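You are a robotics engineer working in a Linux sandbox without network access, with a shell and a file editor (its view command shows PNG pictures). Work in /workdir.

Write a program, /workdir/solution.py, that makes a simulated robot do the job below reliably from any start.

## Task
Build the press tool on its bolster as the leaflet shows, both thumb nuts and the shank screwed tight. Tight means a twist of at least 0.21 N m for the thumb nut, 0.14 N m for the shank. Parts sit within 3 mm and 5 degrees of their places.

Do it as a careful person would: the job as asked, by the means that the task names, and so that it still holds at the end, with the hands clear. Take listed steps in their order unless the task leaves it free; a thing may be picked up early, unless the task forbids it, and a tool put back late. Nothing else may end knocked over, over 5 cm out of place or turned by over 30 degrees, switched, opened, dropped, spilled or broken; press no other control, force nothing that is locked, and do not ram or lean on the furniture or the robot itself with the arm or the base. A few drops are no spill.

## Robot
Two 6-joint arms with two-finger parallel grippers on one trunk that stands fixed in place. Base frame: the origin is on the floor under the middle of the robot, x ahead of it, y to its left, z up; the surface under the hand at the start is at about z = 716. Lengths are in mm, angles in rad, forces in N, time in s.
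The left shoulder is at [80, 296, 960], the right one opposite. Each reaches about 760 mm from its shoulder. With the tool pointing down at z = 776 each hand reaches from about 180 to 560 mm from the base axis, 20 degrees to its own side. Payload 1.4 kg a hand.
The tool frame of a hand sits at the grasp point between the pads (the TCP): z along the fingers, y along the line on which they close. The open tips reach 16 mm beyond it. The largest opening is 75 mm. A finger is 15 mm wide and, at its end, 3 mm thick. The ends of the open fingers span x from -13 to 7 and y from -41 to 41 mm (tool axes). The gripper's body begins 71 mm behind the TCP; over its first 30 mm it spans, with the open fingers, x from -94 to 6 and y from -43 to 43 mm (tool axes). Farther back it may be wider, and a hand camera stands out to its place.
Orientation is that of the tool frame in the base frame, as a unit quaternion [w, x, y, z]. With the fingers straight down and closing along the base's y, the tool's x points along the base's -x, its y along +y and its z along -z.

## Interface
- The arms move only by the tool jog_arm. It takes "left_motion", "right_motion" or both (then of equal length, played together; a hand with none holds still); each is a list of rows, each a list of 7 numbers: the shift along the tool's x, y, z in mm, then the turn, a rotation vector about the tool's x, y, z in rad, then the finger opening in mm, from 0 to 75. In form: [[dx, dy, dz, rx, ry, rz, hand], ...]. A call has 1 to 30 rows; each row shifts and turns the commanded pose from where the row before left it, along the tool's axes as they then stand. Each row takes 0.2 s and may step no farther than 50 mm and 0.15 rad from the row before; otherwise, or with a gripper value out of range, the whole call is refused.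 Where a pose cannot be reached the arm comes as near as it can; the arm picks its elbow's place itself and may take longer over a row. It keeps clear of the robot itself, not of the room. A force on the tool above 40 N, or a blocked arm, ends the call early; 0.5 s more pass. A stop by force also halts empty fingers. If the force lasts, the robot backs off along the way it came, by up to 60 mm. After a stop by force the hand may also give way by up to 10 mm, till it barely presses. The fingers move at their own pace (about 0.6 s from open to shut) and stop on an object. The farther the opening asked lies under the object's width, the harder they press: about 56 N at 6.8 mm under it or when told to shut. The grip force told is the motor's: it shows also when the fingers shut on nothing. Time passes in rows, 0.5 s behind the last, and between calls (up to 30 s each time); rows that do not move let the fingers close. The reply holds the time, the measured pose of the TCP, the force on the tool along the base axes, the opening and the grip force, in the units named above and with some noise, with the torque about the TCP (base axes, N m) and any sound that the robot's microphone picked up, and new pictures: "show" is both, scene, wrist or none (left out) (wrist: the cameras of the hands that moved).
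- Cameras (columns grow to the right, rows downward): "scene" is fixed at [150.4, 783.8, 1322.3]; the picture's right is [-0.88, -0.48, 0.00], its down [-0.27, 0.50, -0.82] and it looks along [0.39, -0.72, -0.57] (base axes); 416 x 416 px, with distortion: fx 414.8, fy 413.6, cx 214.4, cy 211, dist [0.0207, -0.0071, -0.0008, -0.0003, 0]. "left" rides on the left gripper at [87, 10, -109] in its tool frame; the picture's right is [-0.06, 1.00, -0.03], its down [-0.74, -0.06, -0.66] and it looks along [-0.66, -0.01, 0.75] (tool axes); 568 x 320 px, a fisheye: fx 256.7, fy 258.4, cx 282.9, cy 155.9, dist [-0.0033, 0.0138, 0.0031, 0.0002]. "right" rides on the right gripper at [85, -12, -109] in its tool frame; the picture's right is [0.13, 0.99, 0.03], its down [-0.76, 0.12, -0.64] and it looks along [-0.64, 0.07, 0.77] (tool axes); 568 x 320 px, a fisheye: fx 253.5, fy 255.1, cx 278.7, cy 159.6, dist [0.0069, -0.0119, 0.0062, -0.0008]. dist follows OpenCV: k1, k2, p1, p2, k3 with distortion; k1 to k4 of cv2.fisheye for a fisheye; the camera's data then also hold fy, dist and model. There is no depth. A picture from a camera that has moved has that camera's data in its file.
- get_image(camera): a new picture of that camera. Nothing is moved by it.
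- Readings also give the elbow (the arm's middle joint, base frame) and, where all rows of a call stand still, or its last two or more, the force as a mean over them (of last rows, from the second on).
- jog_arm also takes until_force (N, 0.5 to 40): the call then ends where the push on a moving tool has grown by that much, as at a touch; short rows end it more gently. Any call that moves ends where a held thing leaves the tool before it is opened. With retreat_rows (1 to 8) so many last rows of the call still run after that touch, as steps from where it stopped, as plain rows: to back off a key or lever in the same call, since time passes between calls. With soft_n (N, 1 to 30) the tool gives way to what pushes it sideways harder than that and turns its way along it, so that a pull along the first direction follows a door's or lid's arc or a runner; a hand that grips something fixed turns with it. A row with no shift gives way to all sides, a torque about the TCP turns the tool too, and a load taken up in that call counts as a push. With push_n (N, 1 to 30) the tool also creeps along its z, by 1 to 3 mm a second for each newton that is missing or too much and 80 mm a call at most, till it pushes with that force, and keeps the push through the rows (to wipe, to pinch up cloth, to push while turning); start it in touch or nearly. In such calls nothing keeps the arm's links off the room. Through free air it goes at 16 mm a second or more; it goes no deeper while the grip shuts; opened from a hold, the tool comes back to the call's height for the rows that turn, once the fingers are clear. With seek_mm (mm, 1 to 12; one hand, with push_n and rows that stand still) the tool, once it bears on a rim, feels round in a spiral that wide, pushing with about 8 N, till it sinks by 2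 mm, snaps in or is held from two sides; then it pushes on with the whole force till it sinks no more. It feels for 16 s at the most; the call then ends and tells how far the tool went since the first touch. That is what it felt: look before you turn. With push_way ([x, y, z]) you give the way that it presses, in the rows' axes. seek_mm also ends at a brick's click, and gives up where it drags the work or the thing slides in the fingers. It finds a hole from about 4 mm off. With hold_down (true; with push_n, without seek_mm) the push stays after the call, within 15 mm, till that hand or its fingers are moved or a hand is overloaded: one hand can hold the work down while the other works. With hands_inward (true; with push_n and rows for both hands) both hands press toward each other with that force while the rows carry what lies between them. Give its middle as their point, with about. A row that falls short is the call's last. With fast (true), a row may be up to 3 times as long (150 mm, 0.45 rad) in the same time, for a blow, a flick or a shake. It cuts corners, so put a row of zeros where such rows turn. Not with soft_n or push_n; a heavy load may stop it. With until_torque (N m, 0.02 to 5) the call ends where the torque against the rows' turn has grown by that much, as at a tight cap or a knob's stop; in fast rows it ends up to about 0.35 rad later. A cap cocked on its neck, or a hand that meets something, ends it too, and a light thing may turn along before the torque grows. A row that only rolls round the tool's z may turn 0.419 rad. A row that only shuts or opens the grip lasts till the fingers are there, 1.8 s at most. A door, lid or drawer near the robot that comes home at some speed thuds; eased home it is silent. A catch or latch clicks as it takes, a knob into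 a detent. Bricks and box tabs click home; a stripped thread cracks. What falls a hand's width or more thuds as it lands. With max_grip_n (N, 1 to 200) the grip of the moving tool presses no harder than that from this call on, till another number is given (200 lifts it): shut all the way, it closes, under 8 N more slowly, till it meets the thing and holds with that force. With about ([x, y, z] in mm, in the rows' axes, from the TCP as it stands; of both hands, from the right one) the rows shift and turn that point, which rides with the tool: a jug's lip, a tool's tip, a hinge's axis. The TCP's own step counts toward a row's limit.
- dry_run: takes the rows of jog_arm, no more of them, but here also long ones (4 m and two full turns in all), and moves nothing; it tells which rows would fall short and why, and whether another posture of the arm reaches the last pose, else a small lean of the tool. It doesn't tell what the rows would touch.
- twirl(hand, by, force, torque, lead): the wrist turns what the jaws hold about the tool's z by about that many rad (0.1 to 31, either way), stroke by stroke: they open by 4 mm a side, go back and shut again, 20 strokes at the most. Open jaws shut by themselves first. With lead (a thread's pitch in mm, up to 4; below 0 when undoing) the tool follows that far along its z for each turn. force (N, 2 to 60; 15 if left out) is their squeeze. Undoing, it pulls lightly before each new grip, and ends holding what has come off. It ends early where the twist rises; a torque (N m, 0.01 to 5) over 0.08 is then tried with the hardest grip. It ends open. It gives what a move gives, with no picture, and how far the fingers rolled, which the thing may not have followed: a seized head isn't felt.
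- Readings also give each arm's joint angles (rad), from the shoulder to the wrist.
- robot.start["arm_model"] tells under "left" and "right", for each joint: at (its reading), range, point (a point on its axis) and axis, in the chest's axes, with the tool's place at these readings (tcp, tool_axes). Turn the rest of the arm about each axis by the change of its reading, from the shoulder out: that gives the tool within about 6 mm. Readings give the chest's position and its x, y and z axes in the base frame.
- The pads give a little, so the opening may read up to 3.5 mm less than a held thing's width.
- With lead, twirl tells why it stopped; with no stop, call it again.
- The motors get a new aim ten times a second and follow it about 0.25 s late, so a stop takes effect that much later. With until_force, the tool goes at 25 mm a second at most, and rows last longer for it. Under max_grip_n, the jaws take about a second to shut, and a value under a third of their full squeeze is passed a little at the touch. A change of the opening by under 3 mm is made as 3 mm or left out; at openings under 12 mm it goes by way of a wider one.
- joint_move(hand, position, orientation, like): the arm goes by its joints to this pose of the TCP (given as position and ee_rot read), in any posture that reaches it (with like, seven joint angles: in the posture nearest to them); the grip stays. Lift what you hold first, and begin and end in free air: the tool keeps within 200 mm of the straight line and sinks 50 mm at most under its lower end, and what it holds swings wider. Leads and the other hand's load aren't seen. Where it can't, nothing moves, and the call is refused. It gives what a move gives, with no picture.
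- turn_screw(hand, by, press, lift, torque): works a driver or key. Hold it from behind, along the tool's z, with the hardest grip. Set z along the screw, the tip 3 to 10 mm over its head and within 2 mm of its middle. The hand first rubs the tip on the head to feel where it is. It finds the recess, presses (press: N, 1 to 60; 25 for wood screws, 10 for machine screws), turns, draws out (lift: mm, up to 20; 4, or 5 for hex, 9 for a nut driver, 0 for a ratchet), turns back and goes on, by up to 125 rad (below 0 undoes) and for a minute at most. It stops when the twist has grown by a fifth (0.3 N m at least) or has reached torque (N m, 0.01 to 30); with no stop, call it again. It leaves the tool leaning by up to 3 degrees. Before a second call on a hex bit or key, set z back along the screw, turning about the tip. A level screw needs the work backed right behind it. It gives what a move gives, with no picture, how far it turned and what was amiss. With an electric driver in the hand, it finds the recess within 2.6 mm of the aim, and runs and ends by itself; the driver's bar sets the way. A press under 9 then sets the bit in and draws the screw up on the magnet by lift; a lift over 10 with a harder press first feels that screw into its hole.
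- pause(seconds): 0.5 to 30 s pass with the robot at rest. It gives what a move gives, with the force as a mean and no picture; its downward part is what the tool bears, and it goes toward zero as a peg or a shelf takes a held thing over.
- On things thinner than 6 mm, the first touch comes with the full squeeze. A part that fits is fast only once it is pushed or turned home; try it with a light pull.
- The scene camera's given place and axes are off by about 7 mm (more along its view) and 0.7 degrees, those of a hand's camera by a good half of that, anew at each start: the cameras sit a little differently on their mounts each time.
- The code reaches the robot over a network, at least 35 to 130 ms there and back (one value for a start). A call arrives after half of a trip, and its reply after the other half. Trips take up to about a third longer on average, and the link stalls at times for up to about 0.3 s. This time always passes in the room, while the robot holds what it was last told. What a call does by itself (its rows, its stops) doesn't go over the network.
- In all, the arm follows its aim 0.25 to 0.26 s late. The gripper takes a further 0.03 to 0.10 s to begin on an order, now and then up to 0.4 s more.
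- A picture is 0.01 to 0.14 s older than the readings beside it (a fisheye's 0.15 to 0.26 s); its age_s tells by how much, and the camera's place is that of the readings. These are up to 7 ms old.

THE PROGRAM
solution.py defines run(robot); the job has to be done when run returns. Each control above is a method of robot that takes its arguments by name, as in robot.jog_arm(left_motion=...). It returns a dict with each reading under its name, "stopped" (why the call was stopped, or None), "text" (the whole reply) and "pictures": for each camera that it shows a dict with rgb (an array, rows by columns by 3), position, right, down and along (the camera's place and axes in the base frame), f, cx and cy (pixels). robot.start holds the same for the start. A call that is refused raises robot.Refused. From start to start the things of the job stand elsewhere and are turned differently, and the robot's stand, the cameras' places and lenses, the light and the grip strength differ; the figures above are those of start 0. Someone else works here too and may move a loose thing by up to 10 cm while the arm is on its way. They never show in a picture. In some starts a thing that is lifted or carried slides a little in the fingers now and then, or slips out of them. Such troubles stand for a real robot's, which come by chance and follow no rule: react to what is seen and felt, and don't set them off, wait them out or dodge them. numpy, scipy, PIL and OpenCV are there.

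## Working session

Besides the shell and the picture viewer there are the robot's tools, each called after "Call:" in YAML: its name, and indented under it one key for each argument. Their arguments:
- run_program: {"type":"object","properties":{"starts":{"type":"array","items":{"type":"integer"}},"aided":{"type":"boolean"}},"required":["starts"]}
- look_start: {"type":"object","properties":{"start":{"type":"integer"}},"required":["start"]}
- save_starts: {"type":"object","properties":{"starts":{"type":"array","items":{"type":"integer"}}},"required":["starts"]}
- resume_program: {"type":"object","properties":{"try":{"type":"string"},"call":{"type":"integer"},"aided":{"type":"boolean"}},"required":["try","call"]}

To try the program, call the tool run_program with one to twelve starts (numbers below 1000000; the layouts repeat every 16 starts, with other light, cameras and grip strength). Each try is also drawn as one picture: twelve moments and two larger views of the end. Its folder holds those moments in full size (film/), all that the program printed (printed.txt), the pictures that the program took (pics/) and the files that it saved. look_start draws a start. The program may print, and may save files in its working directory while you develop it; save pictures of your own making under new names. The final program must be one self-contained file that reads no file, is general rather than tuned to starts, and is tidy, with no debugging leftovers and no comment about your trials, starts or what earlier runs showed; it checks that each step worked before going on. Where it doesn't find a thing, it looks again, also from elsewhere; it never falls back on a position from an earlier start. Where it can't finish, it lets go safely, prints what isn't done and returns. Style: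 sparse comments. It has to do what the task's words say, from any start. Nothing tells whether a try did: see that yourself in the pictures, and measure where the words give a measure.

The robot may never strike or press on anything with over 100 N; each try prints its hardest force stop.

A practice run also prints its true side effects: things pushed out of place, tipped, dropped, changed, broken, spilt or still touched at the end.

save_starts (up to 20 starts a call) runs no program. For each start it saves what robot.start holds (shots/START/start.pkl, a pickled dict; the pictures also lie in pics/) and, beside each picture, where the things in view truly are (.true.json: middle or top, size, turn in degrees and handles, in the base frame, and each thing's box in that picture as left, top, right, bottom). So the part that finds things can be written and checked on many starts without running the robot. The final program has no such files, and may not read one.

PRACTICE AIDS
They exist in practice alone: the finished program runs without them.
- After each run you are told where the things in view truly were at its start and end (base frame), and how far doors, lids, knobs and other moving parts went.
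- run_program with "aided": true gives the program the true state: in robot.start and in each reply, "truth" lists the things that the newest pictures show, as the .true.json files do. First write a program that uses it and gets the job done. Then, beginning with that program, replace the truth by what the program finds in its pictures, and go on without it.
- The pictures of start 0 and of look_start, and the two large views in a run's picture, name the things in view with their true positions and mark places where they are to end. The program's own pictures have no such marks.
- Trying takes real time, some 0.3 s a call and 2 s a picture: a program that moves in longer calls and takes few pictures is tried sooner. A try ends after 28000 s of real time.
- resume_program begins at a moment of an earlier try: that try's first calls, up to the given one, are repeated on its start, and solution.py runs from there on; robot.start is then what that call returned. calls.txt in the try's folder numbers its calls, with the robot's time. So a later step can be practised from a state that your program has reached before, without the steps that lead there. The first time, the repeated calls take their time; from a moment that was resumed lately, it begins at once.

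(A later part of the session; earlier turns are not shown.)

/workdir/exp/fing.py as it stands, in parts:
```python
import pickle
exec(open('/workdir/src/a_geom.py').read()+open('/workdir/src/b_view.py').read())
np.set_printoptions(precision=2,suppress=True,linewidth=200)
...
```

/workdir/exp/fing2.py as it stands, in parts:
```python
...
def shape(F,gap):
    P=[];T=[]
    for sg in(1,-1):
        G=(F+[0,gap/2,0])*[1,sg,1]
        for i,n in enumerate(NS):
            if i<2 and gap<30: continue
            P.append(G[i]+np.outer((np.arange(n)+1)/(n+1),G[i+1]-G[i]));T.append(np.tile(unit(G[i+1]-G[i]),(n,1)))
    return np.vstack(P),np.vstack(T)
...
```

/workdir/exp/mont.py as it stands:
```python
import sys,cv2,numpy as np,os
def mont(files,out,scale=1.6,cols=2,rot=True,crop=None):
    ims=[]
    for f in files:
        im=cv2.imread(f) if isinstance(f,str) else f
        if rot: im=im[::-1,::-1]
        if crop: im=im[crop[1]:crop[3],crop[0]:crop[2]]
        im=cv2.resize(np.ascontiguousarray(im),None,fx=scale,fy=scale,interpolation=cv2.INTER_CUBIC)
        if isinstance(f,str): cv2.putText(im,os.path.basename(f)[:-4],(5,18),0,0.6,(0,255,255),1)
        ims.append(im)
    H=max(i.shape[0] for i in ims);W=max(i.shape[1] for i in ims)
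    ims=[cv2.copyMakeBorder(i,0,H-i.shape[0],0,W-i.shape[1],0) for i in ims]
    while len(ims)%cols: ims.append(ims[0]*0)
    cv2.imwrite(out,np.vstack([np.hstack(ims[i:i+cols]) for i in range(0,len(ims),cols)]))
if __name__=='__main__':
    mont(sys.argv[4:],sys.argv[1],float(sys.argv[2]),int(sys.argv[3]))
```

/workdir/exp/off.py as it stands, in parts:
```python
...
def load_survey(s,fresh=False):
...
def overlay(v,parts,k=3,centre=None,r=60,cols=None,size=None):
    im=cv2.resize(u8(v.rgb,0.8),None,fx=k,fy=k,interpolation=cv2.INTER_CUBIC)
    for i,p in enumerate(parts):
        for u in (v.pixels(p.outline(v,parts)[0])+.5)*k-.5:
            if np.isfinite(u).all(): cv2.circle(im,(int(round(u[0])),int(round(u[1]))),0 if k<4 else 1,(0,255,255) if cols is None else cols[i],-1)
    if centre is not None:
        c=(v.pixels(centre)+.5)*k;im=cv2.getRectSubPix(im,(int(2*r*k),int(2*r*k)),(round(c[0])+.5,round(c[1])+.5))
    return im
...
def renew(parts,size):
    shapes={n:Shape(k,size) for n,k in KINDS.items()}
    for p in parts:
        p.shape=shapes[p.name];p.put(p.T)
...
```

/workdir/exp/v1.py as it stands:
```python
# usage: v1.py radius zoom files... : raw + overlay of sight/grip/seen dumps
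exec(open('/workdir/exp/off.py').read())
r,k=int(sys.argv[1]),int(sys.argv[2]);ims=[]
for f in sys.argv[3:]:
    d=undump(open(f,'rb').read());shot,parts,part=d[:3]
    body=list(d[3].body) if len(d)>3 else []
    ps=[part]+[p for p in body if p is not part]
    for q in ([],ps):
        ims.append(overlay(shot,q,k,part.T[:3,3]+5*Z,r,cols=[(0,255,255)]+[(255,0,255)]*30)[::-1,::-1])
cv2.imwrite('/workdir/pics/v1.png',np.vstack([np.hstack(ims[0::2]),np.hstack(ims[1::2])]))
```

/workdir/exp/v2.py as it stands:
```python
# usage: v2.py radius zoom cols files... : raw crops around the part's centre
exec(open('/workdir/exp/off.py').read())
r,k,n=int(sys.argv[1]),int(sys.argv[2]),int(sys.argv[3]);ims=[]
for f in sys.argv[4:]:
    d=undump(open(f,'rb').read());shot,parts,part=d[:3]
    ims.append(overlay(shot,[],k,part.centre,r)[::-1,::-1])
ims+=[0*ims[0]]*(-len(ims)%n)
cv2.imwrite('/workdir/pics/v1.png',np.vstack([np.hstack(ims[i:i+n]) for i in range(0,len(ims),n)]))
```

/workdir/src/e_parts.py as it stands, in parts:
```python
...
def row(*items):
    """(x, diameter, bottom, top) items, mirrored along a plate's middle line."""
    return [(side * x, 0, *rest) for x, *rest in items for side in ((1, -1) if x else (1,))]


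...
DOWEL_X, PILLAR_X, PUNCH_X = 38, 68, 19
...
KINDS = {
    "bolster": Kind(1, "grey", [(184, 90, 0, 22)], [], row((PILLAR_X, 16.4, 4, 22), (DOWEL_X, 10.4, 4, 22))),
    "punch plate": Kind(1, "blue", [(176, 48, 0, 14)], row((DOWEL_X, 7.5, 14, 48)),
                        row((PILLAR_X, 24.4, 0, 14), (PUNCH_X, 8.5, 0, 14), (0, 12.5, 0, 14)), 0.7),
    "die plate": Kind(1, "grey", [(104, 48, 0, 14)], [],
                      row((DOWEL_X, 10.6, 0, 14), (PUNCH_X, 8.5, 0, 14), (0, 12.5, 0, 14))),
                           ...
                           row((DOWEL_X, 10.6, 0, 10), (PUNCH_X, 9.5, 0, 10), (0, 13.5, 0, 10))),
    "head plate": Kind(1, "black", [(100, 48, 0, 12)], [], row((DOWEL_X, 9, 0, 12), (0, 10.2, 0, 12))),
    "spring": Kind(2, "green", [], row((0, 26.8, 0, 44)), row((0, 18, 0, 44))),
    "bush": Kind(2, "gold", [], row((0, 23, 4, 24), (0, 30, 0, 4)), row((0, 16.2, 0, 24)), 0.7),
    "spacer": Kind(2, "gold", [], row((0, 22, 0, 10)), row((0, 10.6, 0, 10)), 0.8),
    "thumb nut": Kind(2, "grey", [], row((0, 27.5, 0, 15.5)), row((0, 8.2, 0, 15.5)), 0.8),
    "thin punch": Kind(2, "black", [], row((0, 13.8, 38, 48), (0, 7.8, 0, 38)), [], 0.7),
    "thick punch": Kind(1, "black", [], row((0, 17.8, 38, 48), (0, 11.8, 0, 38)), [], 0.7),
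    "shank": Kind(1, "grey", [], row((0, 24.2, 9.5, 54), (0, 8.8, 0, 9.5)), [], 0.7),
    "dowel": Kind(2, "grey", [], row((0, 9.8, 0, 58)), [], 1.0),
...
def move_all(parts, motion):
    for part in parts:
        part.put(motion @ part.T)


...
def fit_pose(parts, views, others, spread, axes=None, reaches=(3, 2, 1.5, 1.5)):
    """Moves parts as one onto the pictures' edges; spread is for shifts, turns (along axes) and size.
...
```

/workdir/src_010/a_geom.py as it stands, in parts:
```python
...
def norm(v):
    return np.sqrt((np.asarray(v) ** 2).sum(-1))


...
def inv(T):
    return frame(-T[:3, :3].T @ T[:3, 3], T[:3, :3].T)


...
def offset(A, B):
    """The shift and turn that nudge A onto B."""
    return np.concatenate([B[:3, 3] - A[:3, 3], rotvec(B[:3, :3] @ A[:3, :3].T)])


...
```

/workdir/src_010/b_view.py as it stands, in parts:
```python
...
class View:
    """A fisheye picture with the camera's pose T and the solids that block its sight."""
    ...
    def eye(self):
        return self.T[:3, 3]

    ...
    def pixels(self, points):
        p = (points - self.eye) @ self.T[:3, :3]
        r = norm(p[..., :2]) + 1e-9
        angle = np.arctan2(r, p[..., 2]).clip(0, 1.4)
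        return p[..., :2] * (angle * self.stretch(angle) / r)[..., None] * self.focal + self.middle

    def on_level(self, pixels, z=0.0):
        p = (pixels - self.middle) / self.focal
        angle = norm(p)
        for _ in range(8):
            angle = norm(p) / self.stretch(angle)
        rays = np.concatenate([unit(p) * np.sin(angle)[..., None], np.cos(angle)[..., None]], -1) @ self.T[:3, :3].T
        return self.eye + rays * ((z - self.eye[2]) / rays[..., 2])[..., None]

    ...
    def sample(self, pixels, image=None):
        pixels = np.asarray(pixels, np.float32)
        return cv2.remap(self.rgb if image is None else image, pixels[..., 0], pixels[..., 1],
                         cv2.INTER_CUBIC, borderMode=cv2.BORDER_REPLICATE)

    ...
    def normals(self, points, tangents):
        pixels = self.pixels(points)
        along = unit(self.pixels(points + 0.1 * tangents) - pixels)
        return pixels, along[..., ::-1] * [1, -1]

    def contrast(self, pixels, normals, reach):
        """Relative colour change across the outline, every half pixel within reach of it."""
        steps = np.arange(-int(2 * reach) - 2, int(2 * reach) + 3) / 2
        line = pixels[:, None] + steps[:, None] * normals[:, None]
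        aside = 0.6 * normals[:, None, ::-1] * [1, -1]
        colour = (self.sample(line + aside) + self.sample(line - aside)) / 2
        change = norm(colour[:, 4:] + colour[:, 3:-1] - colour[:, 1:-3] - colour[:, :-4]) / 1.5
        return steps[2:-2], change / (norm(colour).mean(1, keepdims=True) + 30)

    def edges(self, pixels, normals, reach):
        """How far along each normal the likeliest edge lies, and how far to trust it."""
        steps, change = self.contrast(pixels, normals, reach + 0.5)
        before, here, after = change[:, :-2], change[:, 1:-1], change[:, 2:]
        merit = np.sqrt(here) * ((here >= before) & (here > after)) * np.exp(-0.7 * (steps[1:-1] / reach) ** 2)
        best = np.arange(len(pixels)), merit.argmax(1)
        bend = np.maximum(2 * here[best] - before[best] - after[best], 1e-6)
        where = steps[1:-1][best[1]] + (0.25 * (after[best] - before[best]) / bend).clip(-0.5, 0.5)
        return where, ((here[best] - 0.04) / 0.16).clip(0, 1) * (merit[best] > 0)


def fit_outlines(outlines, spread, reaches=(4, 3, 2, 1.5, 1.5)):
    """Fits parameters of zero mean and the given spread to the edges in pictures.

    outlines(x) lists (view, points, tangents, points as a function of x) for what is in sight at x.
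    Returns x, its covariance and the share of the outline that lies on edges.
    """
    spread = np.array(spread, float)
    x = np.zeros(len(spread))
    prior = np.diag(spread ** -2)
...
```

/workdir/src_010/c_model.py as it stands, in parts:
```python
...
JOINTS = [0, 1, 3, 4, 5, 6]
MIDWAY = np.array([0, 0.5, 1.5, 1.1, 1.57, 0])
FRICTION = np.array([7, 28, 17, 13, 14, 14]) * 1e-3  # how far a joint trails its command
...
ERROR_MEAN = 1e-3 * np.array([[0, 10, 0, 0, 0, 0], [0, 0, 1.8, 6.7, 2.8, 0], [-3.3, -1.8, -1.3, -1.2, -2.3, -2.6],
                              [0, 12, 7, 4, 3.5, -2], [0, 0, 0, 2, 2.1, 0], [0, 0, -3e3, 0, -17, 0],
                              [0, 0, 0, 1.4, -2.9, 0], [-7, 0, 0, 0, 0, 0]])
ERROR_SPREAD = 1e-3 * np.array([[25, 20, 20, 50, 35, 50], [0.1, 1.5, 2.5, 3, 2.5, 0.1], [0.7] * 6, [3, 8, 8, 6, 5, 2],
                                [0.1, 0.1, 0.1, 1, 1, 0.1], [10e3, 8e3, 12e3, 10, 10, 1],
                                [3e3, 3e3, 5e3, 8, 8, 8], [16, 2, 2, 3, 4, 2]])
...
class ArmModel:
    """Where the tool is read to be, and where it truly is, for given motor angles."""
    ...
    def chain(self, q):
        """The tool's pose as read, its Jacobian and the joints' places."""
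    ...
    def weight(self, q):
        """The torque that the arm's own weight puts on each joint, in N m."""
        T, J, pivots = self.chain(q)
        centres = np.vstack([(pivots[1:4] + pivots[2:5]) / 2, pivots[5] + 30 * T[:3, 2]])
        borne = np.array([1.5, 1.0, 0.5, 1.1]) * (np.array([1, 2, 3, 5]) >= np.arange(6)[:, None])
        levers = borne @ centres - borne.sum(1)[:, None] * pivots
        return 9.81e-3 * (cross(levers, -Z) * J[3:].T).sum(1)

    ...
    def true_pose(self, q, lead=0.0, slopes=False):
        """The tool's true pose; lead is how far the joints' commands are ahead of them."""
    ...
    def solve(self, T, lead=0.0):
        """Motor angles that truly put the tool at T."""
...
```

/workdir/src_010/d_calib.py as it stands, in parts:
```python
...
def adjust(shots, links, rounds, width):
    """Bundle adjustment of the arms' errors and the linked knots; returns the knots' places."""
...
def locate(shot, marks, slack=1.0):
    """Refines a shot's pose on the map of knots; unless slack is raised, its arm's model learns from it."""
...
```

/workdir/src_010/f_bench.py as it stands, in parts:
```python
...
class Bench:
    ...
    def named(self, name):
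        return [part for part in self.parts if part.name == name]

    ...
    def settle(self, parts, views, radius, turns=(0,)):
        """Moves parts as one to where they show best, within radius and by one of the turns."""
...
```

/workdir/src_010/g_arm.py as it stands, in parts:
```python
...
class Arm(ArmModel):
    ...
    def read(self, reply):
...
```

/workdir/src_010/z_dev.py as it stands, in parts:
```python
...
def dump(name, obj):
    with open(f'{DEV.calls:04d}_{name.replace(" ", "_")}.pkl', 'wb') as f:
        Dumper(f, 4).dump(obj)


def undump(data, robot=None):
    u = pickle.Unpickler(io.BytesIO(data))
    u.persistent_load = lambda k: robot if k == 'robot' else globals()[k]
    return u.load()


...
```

```bash
cd /workdir && export OMP_NUM_THREADS=1; python - <<'EOF'
s=open('src/b_view.py').read()
a=s.index('    def contrast(');b=s.index('def fit_outlines')
s=s[:a]+'''    def edges(self, pixels, normals, reach):
        """How far along each normal the likeliest edge lies, and how far to trust it."""
        steps = np.arange(-int(2 * reach) - 3, int(2 * reach) + 4) / 2
        line = pixels[:, None] + steps[:, None] * normals[:, None]
        aside = 0.6 * normals[:, None, ::-1] * [1, -1]
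        colour = (self.sample(line + aside) + self.sample(line - aside)) / 2
        change = norm(colour[:, 4:] + colour[:, 3:-1] - colour[:, 1:-3] - colour[:, :-4]) / 1.5
        change /= norm(colour).mean(1, keepdims=True) + 30
        before, here, after = change[:, :-2], change[:, 1:-1], change[:, 2:]
        merit = np.sqrt(here) * ((here >= before) & (here > after)) * np.exp(-0.7 * (steps[3:-3] / reach) ** 2)
        best = np.arange(len(pixels)), merit.argmax(1)
        bend = np.maximum(2 * here[best] - before[best] - after[best], 1e-6)
        where = steps[3:-3][best[1]] + (0.25 * (after[best] - before[best]) / bend).clip(-0.5, 0.5)
        ahead, behind = norm(colour[:, 6:])[best], norm(colour[:, :-6])[best]
        glare = 0.33 * (ahead - behind) / (ahead + behind + 1)  # the bright side spills over the dark one
        return where + glare, ((here[best] - 0.04) / 0.16).clip(0, 1) * (merit[best] > 0)


'''+s[b:]
open('src/b_view.py','w').write(s)
s=open('src/e_parts.py').read()
for a,b in [('row((DOWEL_X, 7.5, 14, 48))','row((DOWEL_X, 7.8, 14, 48))'),
 ('(PILLAR_X, 24.4, 0, 14), (PUNCH_X, 8.5, 0, 14), (0, 12.5, 0, 14)), 0.7','(PILLAR_X, 23.6, 0, 14), (PUNCH_X, 8.2, 0, 14), (0, 12.2, 0, 14)), 0.8'),
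 ('(DOWEL_X, 9, 0, 12), (0, 10.2, 0, 12)','(DOWEL_X, 8.9, 0, 12), (0, 10.1, 0, 12)'),
 ('(0, 7.8, 0, 38)), [], 0.7','(0, 7.8, 0, 38)), []'),('(0, 11.8, 0, 38)), [], 0.7','(0, 11.8, 0, 38)), []'),
 ('(0, 24.2, 9.5, 54), (0, 8.8, 0, 9.5)','(0, 24, 9, 53.5), (0, 9.8, 0, 9)'),('(0, 8.2, 0, 15.5)','(0, 9.4, 0, 15.5)'),
 ('row((0, 26.8, 0, 44)), row((0, 18, 0, 44)))','row((0, 27, 0, 44)), row((0, 18.8, 0, 43)), 1.5)')]:
    assert a in s,a;s=s.replace(a,b)
open('src/e_parts.py','w').write(s)
EOF
cat > exp/t24.py <<'EOF'
exec(open('/workdir/exp/off.py').read())
np.set_printoptions(precision=1)
out=[]
for s in (5,7,10):
    R=f'/workdir/runs/010_start{s}'
    job,shots=undump(open(R+'/0075_survey.pkl','rb').read());b=job.bench;size=b.size*.967
    B0=b.named('bolster')[0].T
    rep=pickle.load(open(R+'/replies.pkl','rb'))
    for f in sorted(glob.glob(R+'/*_sight.pkl')+glob.glob(R+'/*_seen.pkl')):
        shot,parts,part,seat=undump(open(f,'rb').read());renew(parts,size)
        n=locate(shot,b.marks,4)
        body=seat.body[:1];move_all(body,B0@inv(body[0].T))
        x,C,sh=fit_pose(body,[shot],parts,[1,1,.5,.002,.002,.005],reaches=(4,3,2,1.5,1.5))
        true=B0@inv(body[0].T)@shot.tool
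        call=int(f.split('/')[-1][:4]);side=shot.arm.side
        hist=np.array([np.array(r[3][side+'_joint angles'])[JOINTS] for r in rep if r[0]<call and side+'_joint angles' in r[3]])
        way=np.zeros(6)
        for d in np.diff(hist,axis=0): way=np.where(abs(d)>.0025,np.sign(d),way)
        T,J,_=shot.arm.chain(shot.q)
        out.append(dict(s=s,call=call,side=side,name=part.name,kind=f[-9:-4],q=shot.q,lead=shot.lead,way=way,true=true,read=T,J=J,w=shot.arm.weight(shot.q),share=sh,C=C,err=job.arms[side=='right'].error))
        if len(out)%4==0: print(s,call,part.name[:6],n,x[:6]*[1,1,1,1e3,1e3,1e3],np.sqrt(np.diag(C))[:6]*[10,10,10,1e3,1e3,1e3],round(sh,2))
pickle.dump(out,open('/workdir/exp/cache/hyst.pkl','wb'))
EOF
python exp/t24.py
```

```text
5 121 dowel 18 [-0.2  0.1  0.1  0.2 -0.2 -0.2] [0.9 0.8 1.4 1.7 1.8 1.1] 0.84
5 154 die pl 2 [-1.4 -0.5  0.3  0.   0.1 -3.2] [3.6 5.9 2.5 2.  2.  2.4] 1.0
5 191 spacer 14 [-0.1 -0.2  0.2 -0.1 -0.2 -0.7] [1.7 2.1 2.4 2.  2.  2.1] 0.99
5 230 stripp 0 [ 0.2 -0.3 -0.1 -0.  -0.  -1.2] [3.  4.3 4.8 2.  2.  4.3] 0.37
7 90 dowel 8 [ 0.1  0.1 -0.2 -0.6  0.4 -0.4] [1.5 2.3 1.8 1.7 1.8 2.2] 0.95
7 123 dowel 11 [-0.3 -0.2 -0.2 -0.3  0.7  0.1] [0.8 0.7 1.4 1.5 1.7 1.1] 0.97
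7 154 die pl 9 [-0.2 -0.   0.1  0.   0.  -1. ] [ 1.4 10.   3.1  2.   2.   3.3] 0.9
7 183 die pl 8 [-0.1 -0.   0.   0.   0.  -0.8] [ 1.6 10.   3.5  2.   2.   3.6] 0.81
7 209 die pl 9 [-0.3  0.   0.1  0.   0.  -2. ] [1.6 9.7 3.7 2.  2.  3.3] 0.57
7 233 die pl 8 [-0.3 -0.   0.2  0.1  0.   0.3] [ 1.9 10.   4.4  2.   2.   3.5] 0.59
7 267 die pl 8 [-0.3 -0.   0.5  0.1  0.   0. ] [ 1.2 10.   2.6  2.   2.   3.2] 0.92
7 297 die pl 8 [-0.2 -0.   0.   0.  -0.  -1.7] [ 1.2 10.   2.4  2.   2.   2.9] 0.95
7 326 die pl 10 [-0.1  0.1  0.1 -0.1  0.  -0.7] [1.2 9.5 2.4 2.  2.  2.8] 0.93
7 350 die pl 9 [-0.4 -0.   0.1  0.1  0.  -1. ] [ 1.2 10.   2.5  2.   2.   3. ] 0.91
10 104 dowel 6 [-0.7 -0.3  0.3  0.9 -0.4  1.7] [1.1 0.9 1.  1.4 1.4 1.7] 0.95
10 145 dowel 10 [-0.1 -0.2 -0.1  0.3 -0.2  0.2] [0.8 0.8 1.3 1.8 1.7 1.3] 0.89
10 189 die pl 4 [ 0.4 -0.2  0.2  0.6  0.3 -0.8] [0.9 1.  1.8 1.6 1.9 1.4] 0.98
10 227 spacer 14 [-0.2 -0.4  0.2 -0.  -0.1  0.6] [1.  1.  1.4 1.8 1.7 1.6] 0.97
10 264 stripp 6 [-0.6 -0.3 -0.1 -0.1 -0.1  2. ] [1.8 1.4 3.4 2.  2.  2.9] 0.96
10 299 pillar 8 [ 0.1 -0.2  0.  -0.1  0.1 -0.2] [4.  5.  2.9 2.  2.  4.3] 1.0
10 326 pillar 5 [ 0.3 -0.3  0.1 -0.2  0.   0.2] [3.7 6.3 4.2 2.  2.  4.3] 0.94
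10 359 pillar 6 [ 0.7  0.1  0.1 -0.1  0.   0.3] [3.9 6.3 4.2 2.  2.  4.4] 0.94
10 397 pillar 6 [ 0.8  0.3 -0.  -0.   0.   0.2] [4.  6.3 4.2 2.  2.  4.5] 0.94
10 419 pillar 6 [ 0.3 -0.1  0.1 -0.1  0.   0.4] [3.9 6.3 4.2 2.  2.  4.4] 0.95
10 444 pillar 6 [ 0.3 -0.3  0.1 -0.2  0.   0.5] [3.7 6.5 4.2 2.  2.  4.2] 0.95
10 469 pillar 5 [ 0.8  0.   0.1 -0.1  0.   0.3] [3.8 6.5 4.2 2.  2.  4.4] 0.94
10 488 pillar 4 [ 0.7 -0.3  0.2 -0.3  0.1  0.7] [3.8 6.4 4.2 2.  2.  4.3] 0.94
```

```bash
cd /workdir && export OMP_NUM_THREADS=1; cat > exp/v3.py <<'EOF'
# usage: v3.py zoom cols files... : whole pictures with overlay
exec(open('/workdir/exp/off.py').read())
k,n=float(sys.argv[1]),int(sys.argv[2]);ims=[]
for f in sys.argv[3:]:
    d=undump(open(f,'rb').read());shot,parts,part=d[:3]
    body=list(d[3].body) if len(d)>3 else []
    im=overlay(shot,[part]+[p for p in body if p is not part],k,cols=[(0,255,255)]+[(255,0,255)]*30)
    for u in shot.knots: cv2.circle(im,tuple(int(a) for a in (u+.5)*k),7,(0,255,0),1)
    ims.append(im[::-1,::-1])
ims+=[0*ims[0]]*(-len(ims)%n)
cv2.imwrite('/workdir/pics/v1.png',np.vstack([np.hstack(ims[i:i+n]) for i in range(0,len(ims),n)]))
EOF
python exp/v3.py 1.4 2 runs/010_start7/0154_sight.pkl runs/010_start10/0304_sight.pkl runs/010_start5/0230_sight.pkl runs/010_start5/0257_sight.pkl
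```

```text
(no output)
```

View /workdir/pics/v1.png

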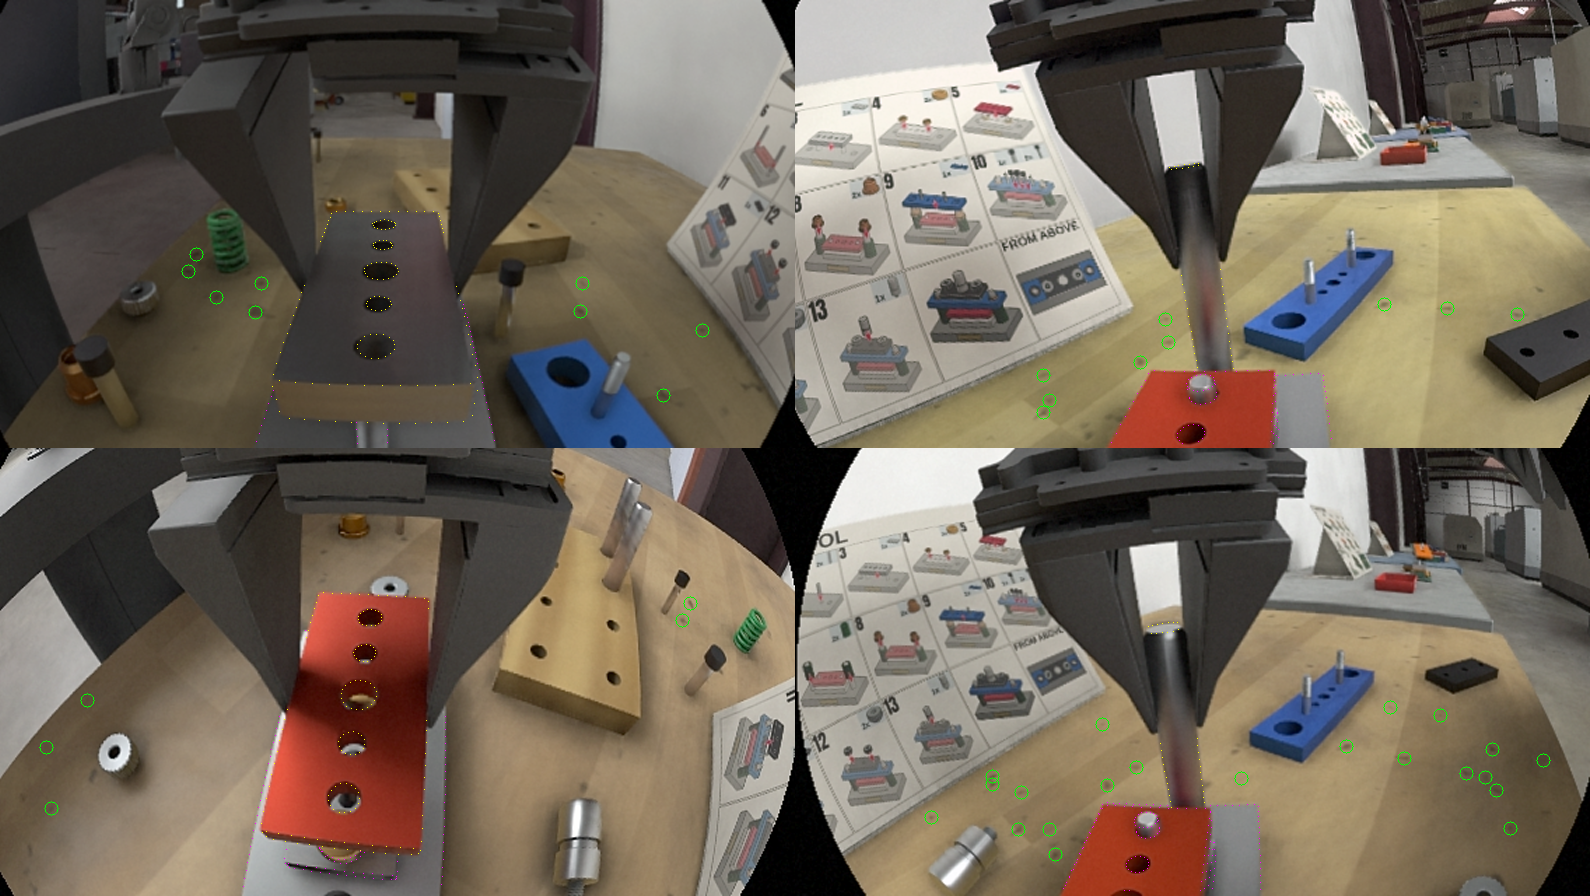

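```bash
cd /workdir && export OMP_NUM_THREADS=1; cat > exp/t25.py <<'EOF'
exec(open('/workdir/exp/off.py').read())
np.set_printoptions(precision=2)
D=[d for d in pickle.load(open('/workdir/exp/cache/hyst.pkl','rb')) if d['share']>.5]
KP=np.array([80,80,80,10,10,10.])
pairs=[(a,b) for a,b in zip(D,D[1:]) if a['s']==b['s'] and a['side']==b['side'] and norm(a['q']-b['q'])<.3 and a['kind']==b['kind']=='sight']
print(len(pairs))
W=np.array([1/.2,1/.2,1/.2,1e3,1e3,1e3])
y=np.array([offset(b['read'],b['true'])-offset(a['read'],a['true']) for a,b in pairs])
def old(d):
    t=np.array([np.ones(6),d['w'],2*np.arcsinh(d['lead']/FRICTION/2),d['q']-MIDWAY,np.tanh(10*d['w'])]);return (d['err']*t)
# remove the smooth part by the model with lead 0
jobs={s:undump(open(f'/workdir/runs/010_start{s}/0075_state_dowel.pkl','rb').read()) for s in (5,7,10)}
def res(d,lead): return offset(jobs[d['s']].arms[d['side']=='right'].true_pose(d['q'],lead*d['lead'],True)[0],d['true'])
y=np.array([res(b,0)-res(a,0) for a,b in pairs]);y1=np.array([res(b,1)-res(a,1) for a,b in pairs])
rms=lambda r:np.sqrt((r**2).mean(0))*[1,1,1,1e3,1e3,1e3]
print('no drive',rms(y),'old model',rms(y1))
F={'lead':lambda d:d['lead']/FRICTION,'asinh':lambda d:2*np.arcsinh(d['lead']/FRICTION/2),'way':lambda d:d['way']}
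for t0 in (.02,.05,.1,.2,.4): F[f'tanh{t0}']=lambda d,t0=t0:np.tanh((KP*d['lead']-d['w'])/t0)
def fit(keys):
    A=np.array([np.hstack([b['J']*F[k](b)-a['J']*F[k](a) for k in keys]) if 0 else np.hstack([b['J']*(F[k](b)-F[k](a)) for k in keys]) for a,b in pairs])
    Aw=(A*W[:,None]).reshape(-1,A.shape[-1]);c=np.linalg.solve(Aw.T@Aw+np.eye(A.shape[-1])/.005**2,Aw.T@(y*W).ravel())
    print(keys,rms(y-A@c),'\n',c.reshape(-1,6)*1e3)
for ks in (['lead'],['asinh'],['way'],['lead','way'],*[['lead',f'tanh{t}'] for t in (.02,.05,.1,.2,.4)],['lead','way','tanh0.1']): fit(ks)
EOF
python exp/t25.py
```

```text
78
no drive [0.68 0.65 0.57 1.85 1.82 2.47] old model [0.69 0.61 0.42 1.72 1.76 2.53]
['lead'] [0.65 0.58 0.42 1.78 1.68 2.42] 
 [[-2.24 -1.48 -0.55 -1.52 -0.89 -0.94]]
['asinh'] [0.65 0.58 0.43 1.77 1.68 2.41] 
 [[-2.44 -1.49 -0.41 -1.51 -1.01 -0.99]]
['way'] [0.66 0.65 0.58 1.85 1.82 2.48] 
 [[ 0.1   0.09 -0.18  0.11  0.09  0.19]]
['lead', 'way'] [0.65 0.58 0.42 1.78 1.68 2.39] 
 [[-2.27 -1.53 -0.55 -1.47 -0.89 -1.08]
 [ 0.02 -0.03 -0.01  0.14 -0.02  0.32]]
['lead', 'tanh0.02'] [0.56 0.56 0.42 1.71 1.68 2.27] 
 [[ 0.25 -1.51 -0.56 -1.52 -1.28 -2.84]
 [-2.08  0.    0.   -0.58 -0.39  1.41]]
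['lead', 'tanh0.05'] [0.56 0.56 0.42 1.68 1.68 2.27] 
 [[ 0.36 -1.5  -0.55 -1.46 -1.3  -3.11]
 [-2.22  0.    0.   -8.31 -0.53  1.69]]
['lead', 'tanh0.1'] [0.56 0.56 0.42 1.66 1.69 2.27] 
 [[ 0.5  -1.5  -0.55 -1.43 -1.14 -3.72]
 [-2.46  0.    0.   -3.5  -1.02  2.74]]
['lead', 'tanh0.2'] [0.56 0.55 0.42 1.64 1.69 2.26] 
 [[ 1.16 -1.53 -0.55 -1.35 -0.68 -2.7 ]
 [-3.34  0.    0.   -4.07 -2.68  2.72]]
['lead', 'tanh0.4'] [0.56 0.54 0.42 1.64 1.7  2.26] 
 [[ 3.5  -1.55 -0.54 -1.28  0.21 -1.2 ]
 [-6.72  0.    0.   -4.78 -7.32  0.32]]
['lead', 'way', 'tanh0.1'] [0.56 0.55 0.42 1.67 1.68 2.19] 
 [[ 0.5  -1.55 -0.55 -1.32 -0.99 -3.78]
 [-0.13 -0.02 -0.01  0.19 -0.07  0.37]
 [-2.57  0.    0.   -4.86 -1.12  2.7 ]]
```

```bash
cd /workdir && export OMP_NUM_THREADS=1; cat >> exp/t25.py <<'EOF'
print()
np.set_printoptions(precision=1)
E=[]
for d in D:
    A=d['J']*W[:,None];d['e']=np.linalg.solve(A.T@A+np.eye(6)/.01**2,A.T@(res(d,0)*W))*1e3
print('joint rms of diffs',np.sqrt(np.mean([(b['e']-a['e'])**2 for a,b in pairs],0)))
for s,name in((10,'pillar'),(7,'die plate')):
    G=[d for d in D if d['s']==s and d['name']==name and d['kind']=='sight'][:22];m=np.mean([d['e'] for d in G],0)
    print('weight',G[0]['w'],'q',G[0]['q'])
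    for d in G: print(d['call'],d['e']-m,(d['lead']*1e3).round(),d['way'].astype(int),((d['q']-G[1]['q'])*1e3).round())
EOF
python exp/t25.py | tail -48 | sed -e 's/  */ /g; s/\. / /g'
```

```text
joint rms of diffs [1.7 2.6 4 3 2.1 2 ]
weight [ 0 14 6.2 1 0.1 -0 ] q [ 0.7 1.1 0.7 0.7 1.5 -0.2]
299 [ -4.3 8 -14.3 9.5 1.9 2.4] [ 5 -2 27 -37 -2 -7.] [ 1 1 -1 1 -1 -1] [ 1 5 -33 47 -14 -6.]
304 [ -2.3 11.3 -19.2 9 1.6 1.9] [ 4 -11 -11 -13 6 5.] [ 1 -1 1 -1 1 1] [0 0 0 0 0 0.]
314 [-1.9 3.2 -5.3 2.1 -1.3 -1.6] [ 6 -8 -7 -17 3 4.] [ 1 -1 -1 1 1 -1] [ 0 -23 49 -25 4 4.]
323 [-0.7 1.8 -3.7 1.6 1.3 0.7] [ 6 -5 -12 -16 8 4.] [ 1 1 1 -1 -1 -1] [ -0 -26 59 -29 10 15.]
326 [-0.2 -2.7 5.4 -4 1.4 0.5] [ 6 11 -44 9 4 5.] [ 1 -1 1 -1 -1 -1] [ -1 -40 94 -51 2 -3.]
330 [-2.6 1.4 -1.6 -0.3 -2.8 -1.5] [ 4 -8 -8 -16 5 5.] [-1 -1 -1 -1 -1 -1] [ -4 -32 74 -36 -8 -3.]
339 [ 0.2 -0.5 0.8 -0.4 -1.2 -0.8] [ 7 -4 -23 -3 7 4.] [ 1 -1 1 -1 1 1] [ -4 -36 88 -55 -9 -2.]
349 [ 1.3 -2.5 3.8 -1.8 1.9 0.9] [ 5 2 -20 -3 5 6.] [ 1 -1 1 -1 -1 -1] [ -4 -57 123 -80 4 10.]
359 [ 0.1 -1.1 2.4 -2.6 -2.3 -0.7] [ 5 -2 -9 -14 6 6.] [ 1 -1 -1 1 1 -1] [ -5 -57 123 -71 -1 -1.]
366 [ 1.7 1.7 -2.6 1.3 -0.1 2.2] [ 7 -4 -5 -12 8 4.] [ 1 -1 -1 -1 1 -1] [ -6 -56 126 -78 -2 2.]
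376 [ 1.4 -4.7 8.4 -3.3 3.2 0.5] [ 5 -13 -8 -18 3 6.] [ 1 1 -1 -1 1 1] [ -4 -47 122 -86 10 15.]
390 [-0.5 -2.3 3.7 -0.1 -0.8 -2 ] [ 5 -10 -11 -27 5 7.] [-1 1 -1 1 -1 -1] [ -4 -45 104 -56 -3 -0.]
397 [-0 0.4 -0.3 -0.5 -3.3 -1.4] [ 6 -8 -12 -7 4 2.] [-1 -1 1 -1 1 1] [ -5 -48 114 -77 -3 4.]
403 [ 0.9 -1.1 2 -1.6 -0.2 -1.3] [ 6 -7 -14 -10 5 6.] [-1 -1 1 -1 1 1] [ -5 -55 127 -88 -2 -2.]
407 [ 1.2 -1.5 2.5 -1.6 -0.5 0.3] [ 5 -7 -15 -7 9 6.] [-1 -1 1 -1 -1 1] [ -6 -55 124 -89 -5 6.]
412 [ 0.6 -2.6 4 -1.8 0.2 -0.6] [ 6 -9 -7 -15 7 6.] [-1 -1 1 1 -1 1] [ -8 -52 123 -79 -8 -1.]
419 [ 0.7 -3 5.8 -3.4 2.3 0.7] [ 8 -7 -8 -15 6 5.] [ 1 1 1 -1 1 1] [ -6 -56 126 -89 -8 1.]
423 [ 1.2 -0.9 1.4 -1.6 1.2 0.2] [ 8 -9 -14 -8 8 6.] [ 1 -1 1 -1 1 1] [ -7 -53 125 -94 -5 8.]
430 [ 0.5 1.2 -3.7 2.8 -1.2 -0.4] [ 7 -10 -20 -6 11 5.] [ 1 -1 1 -1 -1 1] [ -3 -49 120 -95 -4 9.]
438 [ 0.9 -3.5 6.3 -3.9 -0.8 -1.3] [ 7 -11 -11 -14 6 6.] [ 1 -1 -1 -1 -1 1] [ -3 -54 133 -101 -0 8.]
444 [ 0.8 -3.8 5.8 -0.8 1 1 ] [ 5 -20 -0 -27 8 4.] [ 1 1 -1 1 -1 -1] [ -7 -55 145 -101 -8 4.]
449 [ 1 1.2 -1.7 1.4 -1.4 0.3] [ 6 -11 -10 -19 8 5.] [ 1 -1 -1 -1 -1 1] [ -6 -54 134 -100 -7 2.]
weight [ 0 11 5.2 0.4 0.2 0 ] q [ 0.5 0.7 1.5 0.8 1.2 -1.1]
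152 [ 0.8 -2.4 0.1 1.5 -0.1 1.3] [ 0 2 1 -34 -27 -13.] [ 1 -1 1 1 -1 -1] [ 15 2 -45 58 7 13.]
154 [-0.7 1 -1.4 1.5 -0.8 -1.9] [ 3 -25 -14 -26 -5 7.] [-1 -1 1 -1 -1 -1] [0 0 0 0 0 0.]
160 [-1.7 0.7 -1.7 2 -0.6 -2 ] [ 3 -21 -17 -15 -4 6.] [-1 -1 1 1 -1 -1] [ 0 -6 0 -4 1 4.]
168 [-1 1 -2.1 2.5 0.2 -0.2] [ 3 -22 -17 -15 -2 6.] [-1 -1 1 -1 -1 1] [ 0 -7 0 17 19 -20.]
175 [ 0.1 -0.9 0 -0.1 1.6 0.8] [ 4 -17 -16 -17 -5 4.] [ 1 -1 1 1 1 1] [ 5 -8 -0 15 33 1.]
183 [-0.2 -0.7 0.2 0.6 -0.8 -0.6] [ 2 -23 -17 -18 -7 8.] [ 1 -1 1 1 -1 1] [ 4 -5 -0 14 35 -3.]
190 [-0.9 -0.6 1.1 -0.8 -0.4 -0.6] [ 4 -21 -15 -15 -0 9.] [ 1 1 -1 1 -1 -1] [ 4 9 -28 41 34 -6.]
194 [-0.6 0.2 -0.4 1.1 -0.3 -0.8] [ 5 -25 -16 -17 -1 7.] [ 1 -1 -1 1 -1 -1] [ 6 9 -28 45 38 -7.]
206 [ 0.5 0 -0.6 0.7 1.2 0.2] [ 4 -25 -15 -17 -5 7.] [ 1 -1 -1 1 -1 -1] [ 7 6 -24 41 42 -3.]
209 [-0.8 -0.9 0.4 0.6 0.8 -1.1] [ 6 -24 -15 -15 1 9.] [ 1 -1 -1 1 1 -1] [ 10 8 -25 44 56 -3.]
213 [-0 1.7 -1.2 -0.6 0.8 1.4] [ 4 -24 -16 -12 1 4.] [ 1 -1 -1 -1 1 1] [ 15 8 -24 33 55 9.]
219 [-0.3 -1.4 1.9 -0.3 -1.1 -1.1] [ 6 -29 -15 -16 -1 7.] [-1 -1 -1 1 1 -1] [ 10 7 -25 44 55 -5.]
226 [-1.6 -0.4 1.4 -1.5 -0.9 -0.7] [ 8 -23 -16 -15 -1 8.] [-1 -1 -1 -1 1 1] [ 8 5 -25 40 54 2.]
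233 [ 0.4 -0.7 1.3 -1.1 0.3 0.5] [ 8 -24 -15 -16 1 10.] [ 1 -1 -1 -1 1 1] [ 10 6 -25 42 55 -1.]
241 [ 0.1 0.3 0.2 -0.3 -0.7 -0.4] [ 5 -24 -18 -16 -1 7.] [ 1 -1 -1 -1 -1 1] [ 11 11 -40 49 55 7.]
249 [ 1.4 0.6 0.5 -2 1.7 3.6] [ 6 -25 -19 -15 -0 10.] [ 1 -1 -1 1 1 1] [ 15 13 -40 52 58 4.]
254 [ 1.1 -0.4 1.1 -1.5 0.2 0.1] [ 8 -24 -19 -16 1 9.] [-1 -1 -1 1 1 -1] [ 9 16 -40 54 56 -5.]
267 [-0.2 1.6 -1.3 -0.1 -1 0.1] [ 6 -25 -20 -16 -0 11.] [ 1 -1 -1 1 1 1] [ 18 14 -40 52 67 4.]
275 [ 2 -1.2 1.6 -0.1 -0.4 -1.3] [ 9 -27 -20 -19 5 10.] [ 1 1 -1 1 -1 -1] [ 16 26 -61 75 59 0.]
282 [ 0.9 1.2 -0.1 -1.3 0.5 1.3] [ 10 -19 -20 -16 3 12.] [ 1 -1 -1 -1 1 1] [ 20 17 -60 73 73 11.]
292 [ 0.3 2 -1.9 0 0.9 3 ] [ 8 -15 -21 -16 1 11.] [ 1 -1 -1 1 -1 -1] [ 26 18 -60 72 75 9.]
297 [ 0.4 -0.9 0.7 -0.9 -1.3 -1.6] [ 8 -13 -20 -11 1 12.] [-1 -1 -1 -1 -1 -1] [ 22 20 -60 71 74 -11.]
```

```bash
cd /workdir && export OMP_NUM_THREADS=1
cat > exp/t26.py <<'EOF'
exec(open('/workdir/exp/off.py').read())
KP=np.array([80,80,80,10,10,10.])
mode=sys.argv[1]
if mode!='old':
    ERROR_MEAN[2]=np.array([-.3,-1.6,-.8,-1.3,-1.2,-1.0])*1e-3;ERROR_MEAN[4]=np.array([2.4,0,0,2.2,2.2,2])*1e-3
    ERROR_SPREAD[4]=np.array([.8,.1,.1,1,1,.8])*1e-3
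    def et(self,q,lead):
        w=self.weight(q);return np.array([np.ones(6),w,lead/FRICTION,q-MIDWAY,np.tanh((w-KP*lead)/float(mode))])
    ArmModel.error_terms=et
Wb=[];E=[]
for s in (0,3,5,7,9):
    arms,shots,marks,truth=load_survey(s)
    for v in shots: v.settle()
    for radius in (4,2,1.5):
        if radius==4:
            pass
        tree=cKDTree(np.vstack([v.on_level(v.knots) for v in shots]));adjust(shots,sorted(tree.query_pairs(radius)),4,radius)
    Wb+=[v.wobble for v in shots];E+=[a.error for a in arms]
print(mode,np.sqrt(np.mean(np.square(Wb),0))*[1,1,1,1e3,1e3,1e3]);print(np.mean(E,0)[[1,2,4]]*1e3,np.std(E,0)[[1,2,4]]*1e3)
EOF
(python exp/t26.py old; python exp/t26.py 0.2) > exp/o1 & (python exp/t26.py 0.1;python exp/t26.py 0.04) > exp/o2; wait; cat exp/o1 exp/o2
```

```text
old [0.4  0.28 0.18 0.64 0.79 1.2 ]
[[ 0.   -0.1   1.05  6.9   2.95  0.  ]
 [-3.3  -2.12 -1.09 -1.1  -2.14 -2.63]
 [ 0.    0.    0.    2.4   2.17  0.  ]] [[0.   0.23 0.94 0.31 0.15 0.  ]
 [0.24 0.28 0.4  0.17 0.26 0.35]
 [0.   0.   0.   0.49 0.11 0.  ]]
0.2 [0.39 0.41 0.17 0.72 0.79 1.24]
[[ 0.   -0.12  0.94  6.9   3.09  0.  ]
 [-1.48 -1.94 -0.74 -1.16 -1.4  -1.51]
 [ 2.4   0.    0.    2.55  2.32  2.  ]] [[0.   0.23 0.96 0.31 0.15 0.  ]
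 [0.27 0.28 0.39 0.16 0.22 0.33]
 [0.   0.   0.   0.49 0.11 0.  ]]
0.1 [0.39 0.41 0.17 0.72 0.79 1.24]
[[ 0.   -0.12  0.94  6.9   3.09  0.  ]
 [-1.48 -1.94 -0.74 -1.16 -1.4  -1.51]
 [ 2.4   0.    0.    2.55  2.32  2.  ]] [[0.   0.23 0.96 0.31 0.15 0.  ]
 [0.27 0.28 0.39 0.16 0.22 0.33]
 [0.   0.   0.   0.49 0.11 0.  ]]
0.04 [0.39 0.41 0.17 0.72 0.79 1.24]
[[ 0.   -0.12  0.94  6.9   3.09  0.  ]
 [-1.48 -1.94 -0.74 -1.16 -1.4  -1.51]
 [ 2.4   0.    0.    2.55  2.32  2.  ]] [[0.   0.23 0.96 0.31 0.15 0.  ]
 [0.27 0.28 0.39 0.16 0.22 0.33]
 [0.   0.   0.   0.49 0.11 0.  ]]
```

```bash
cd /workdir/exp && export OMP_NUM_THREADS=1; sed -i "1s/.*/from off import */" t26.py; (python t26.py 0.2) > o1 & (python t26.py 0.1;python t26.py 0.04) > o2; wait; cat o1 o2
```

```text
0.2 [0.42 0.27 0.18 0.72 0.83 1.14]
[[ 0.   -0.12  0.81  6.94  3.22  0.  ]
 [-0.34 -1.9  -0.77 -1.05 -1.09 -1.15]
 [ 2.35  0.    0.    2.47  2.15  2.13]] [[0.   0.22 0.94 0.36 0.16 0.  ]
 [0.16 0.29 0.43 0.17 0.17 0.28]
 [0.26 0.   0.   0.41 0.24 0.22]]
0.1 [0.41 0.28 0.18 0.77 0.81 1.15]
[[ 0.   -0.13  0.7   6.78  3.28  0.  ]
 [-0.37 -1.9  -0.78 -1.05 -0.99 -1.01]
 [ 2.14  0.    0.    2.36  1.81  2.02]] [[0.   0.22 0.96 0.36 0.16 0.  ]
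 [0.17 0.29 0.42 0.15 0.13 0.24]
 [0.29 0.   0.   0.42 0.26 0.26]]
0.04 [0.42 0.3  0.18 0.8  0.83 1.19]
[[ 0.   -0.13  0.67  6.88  3.32  0.  ]
 [-0.43 -1.89 -0.8  -1.05 -0.98 -0.97]
 [ 1.93  0.    0.    2.27  1.59  1.96]] [[0.   0.22 0.97 0.44 0.14 0.  ]
 [0.2  0.29 0.41 0.14 0.12 0.22]
 [0.31 0.   0.   0.42 0.23 0.26]]
```

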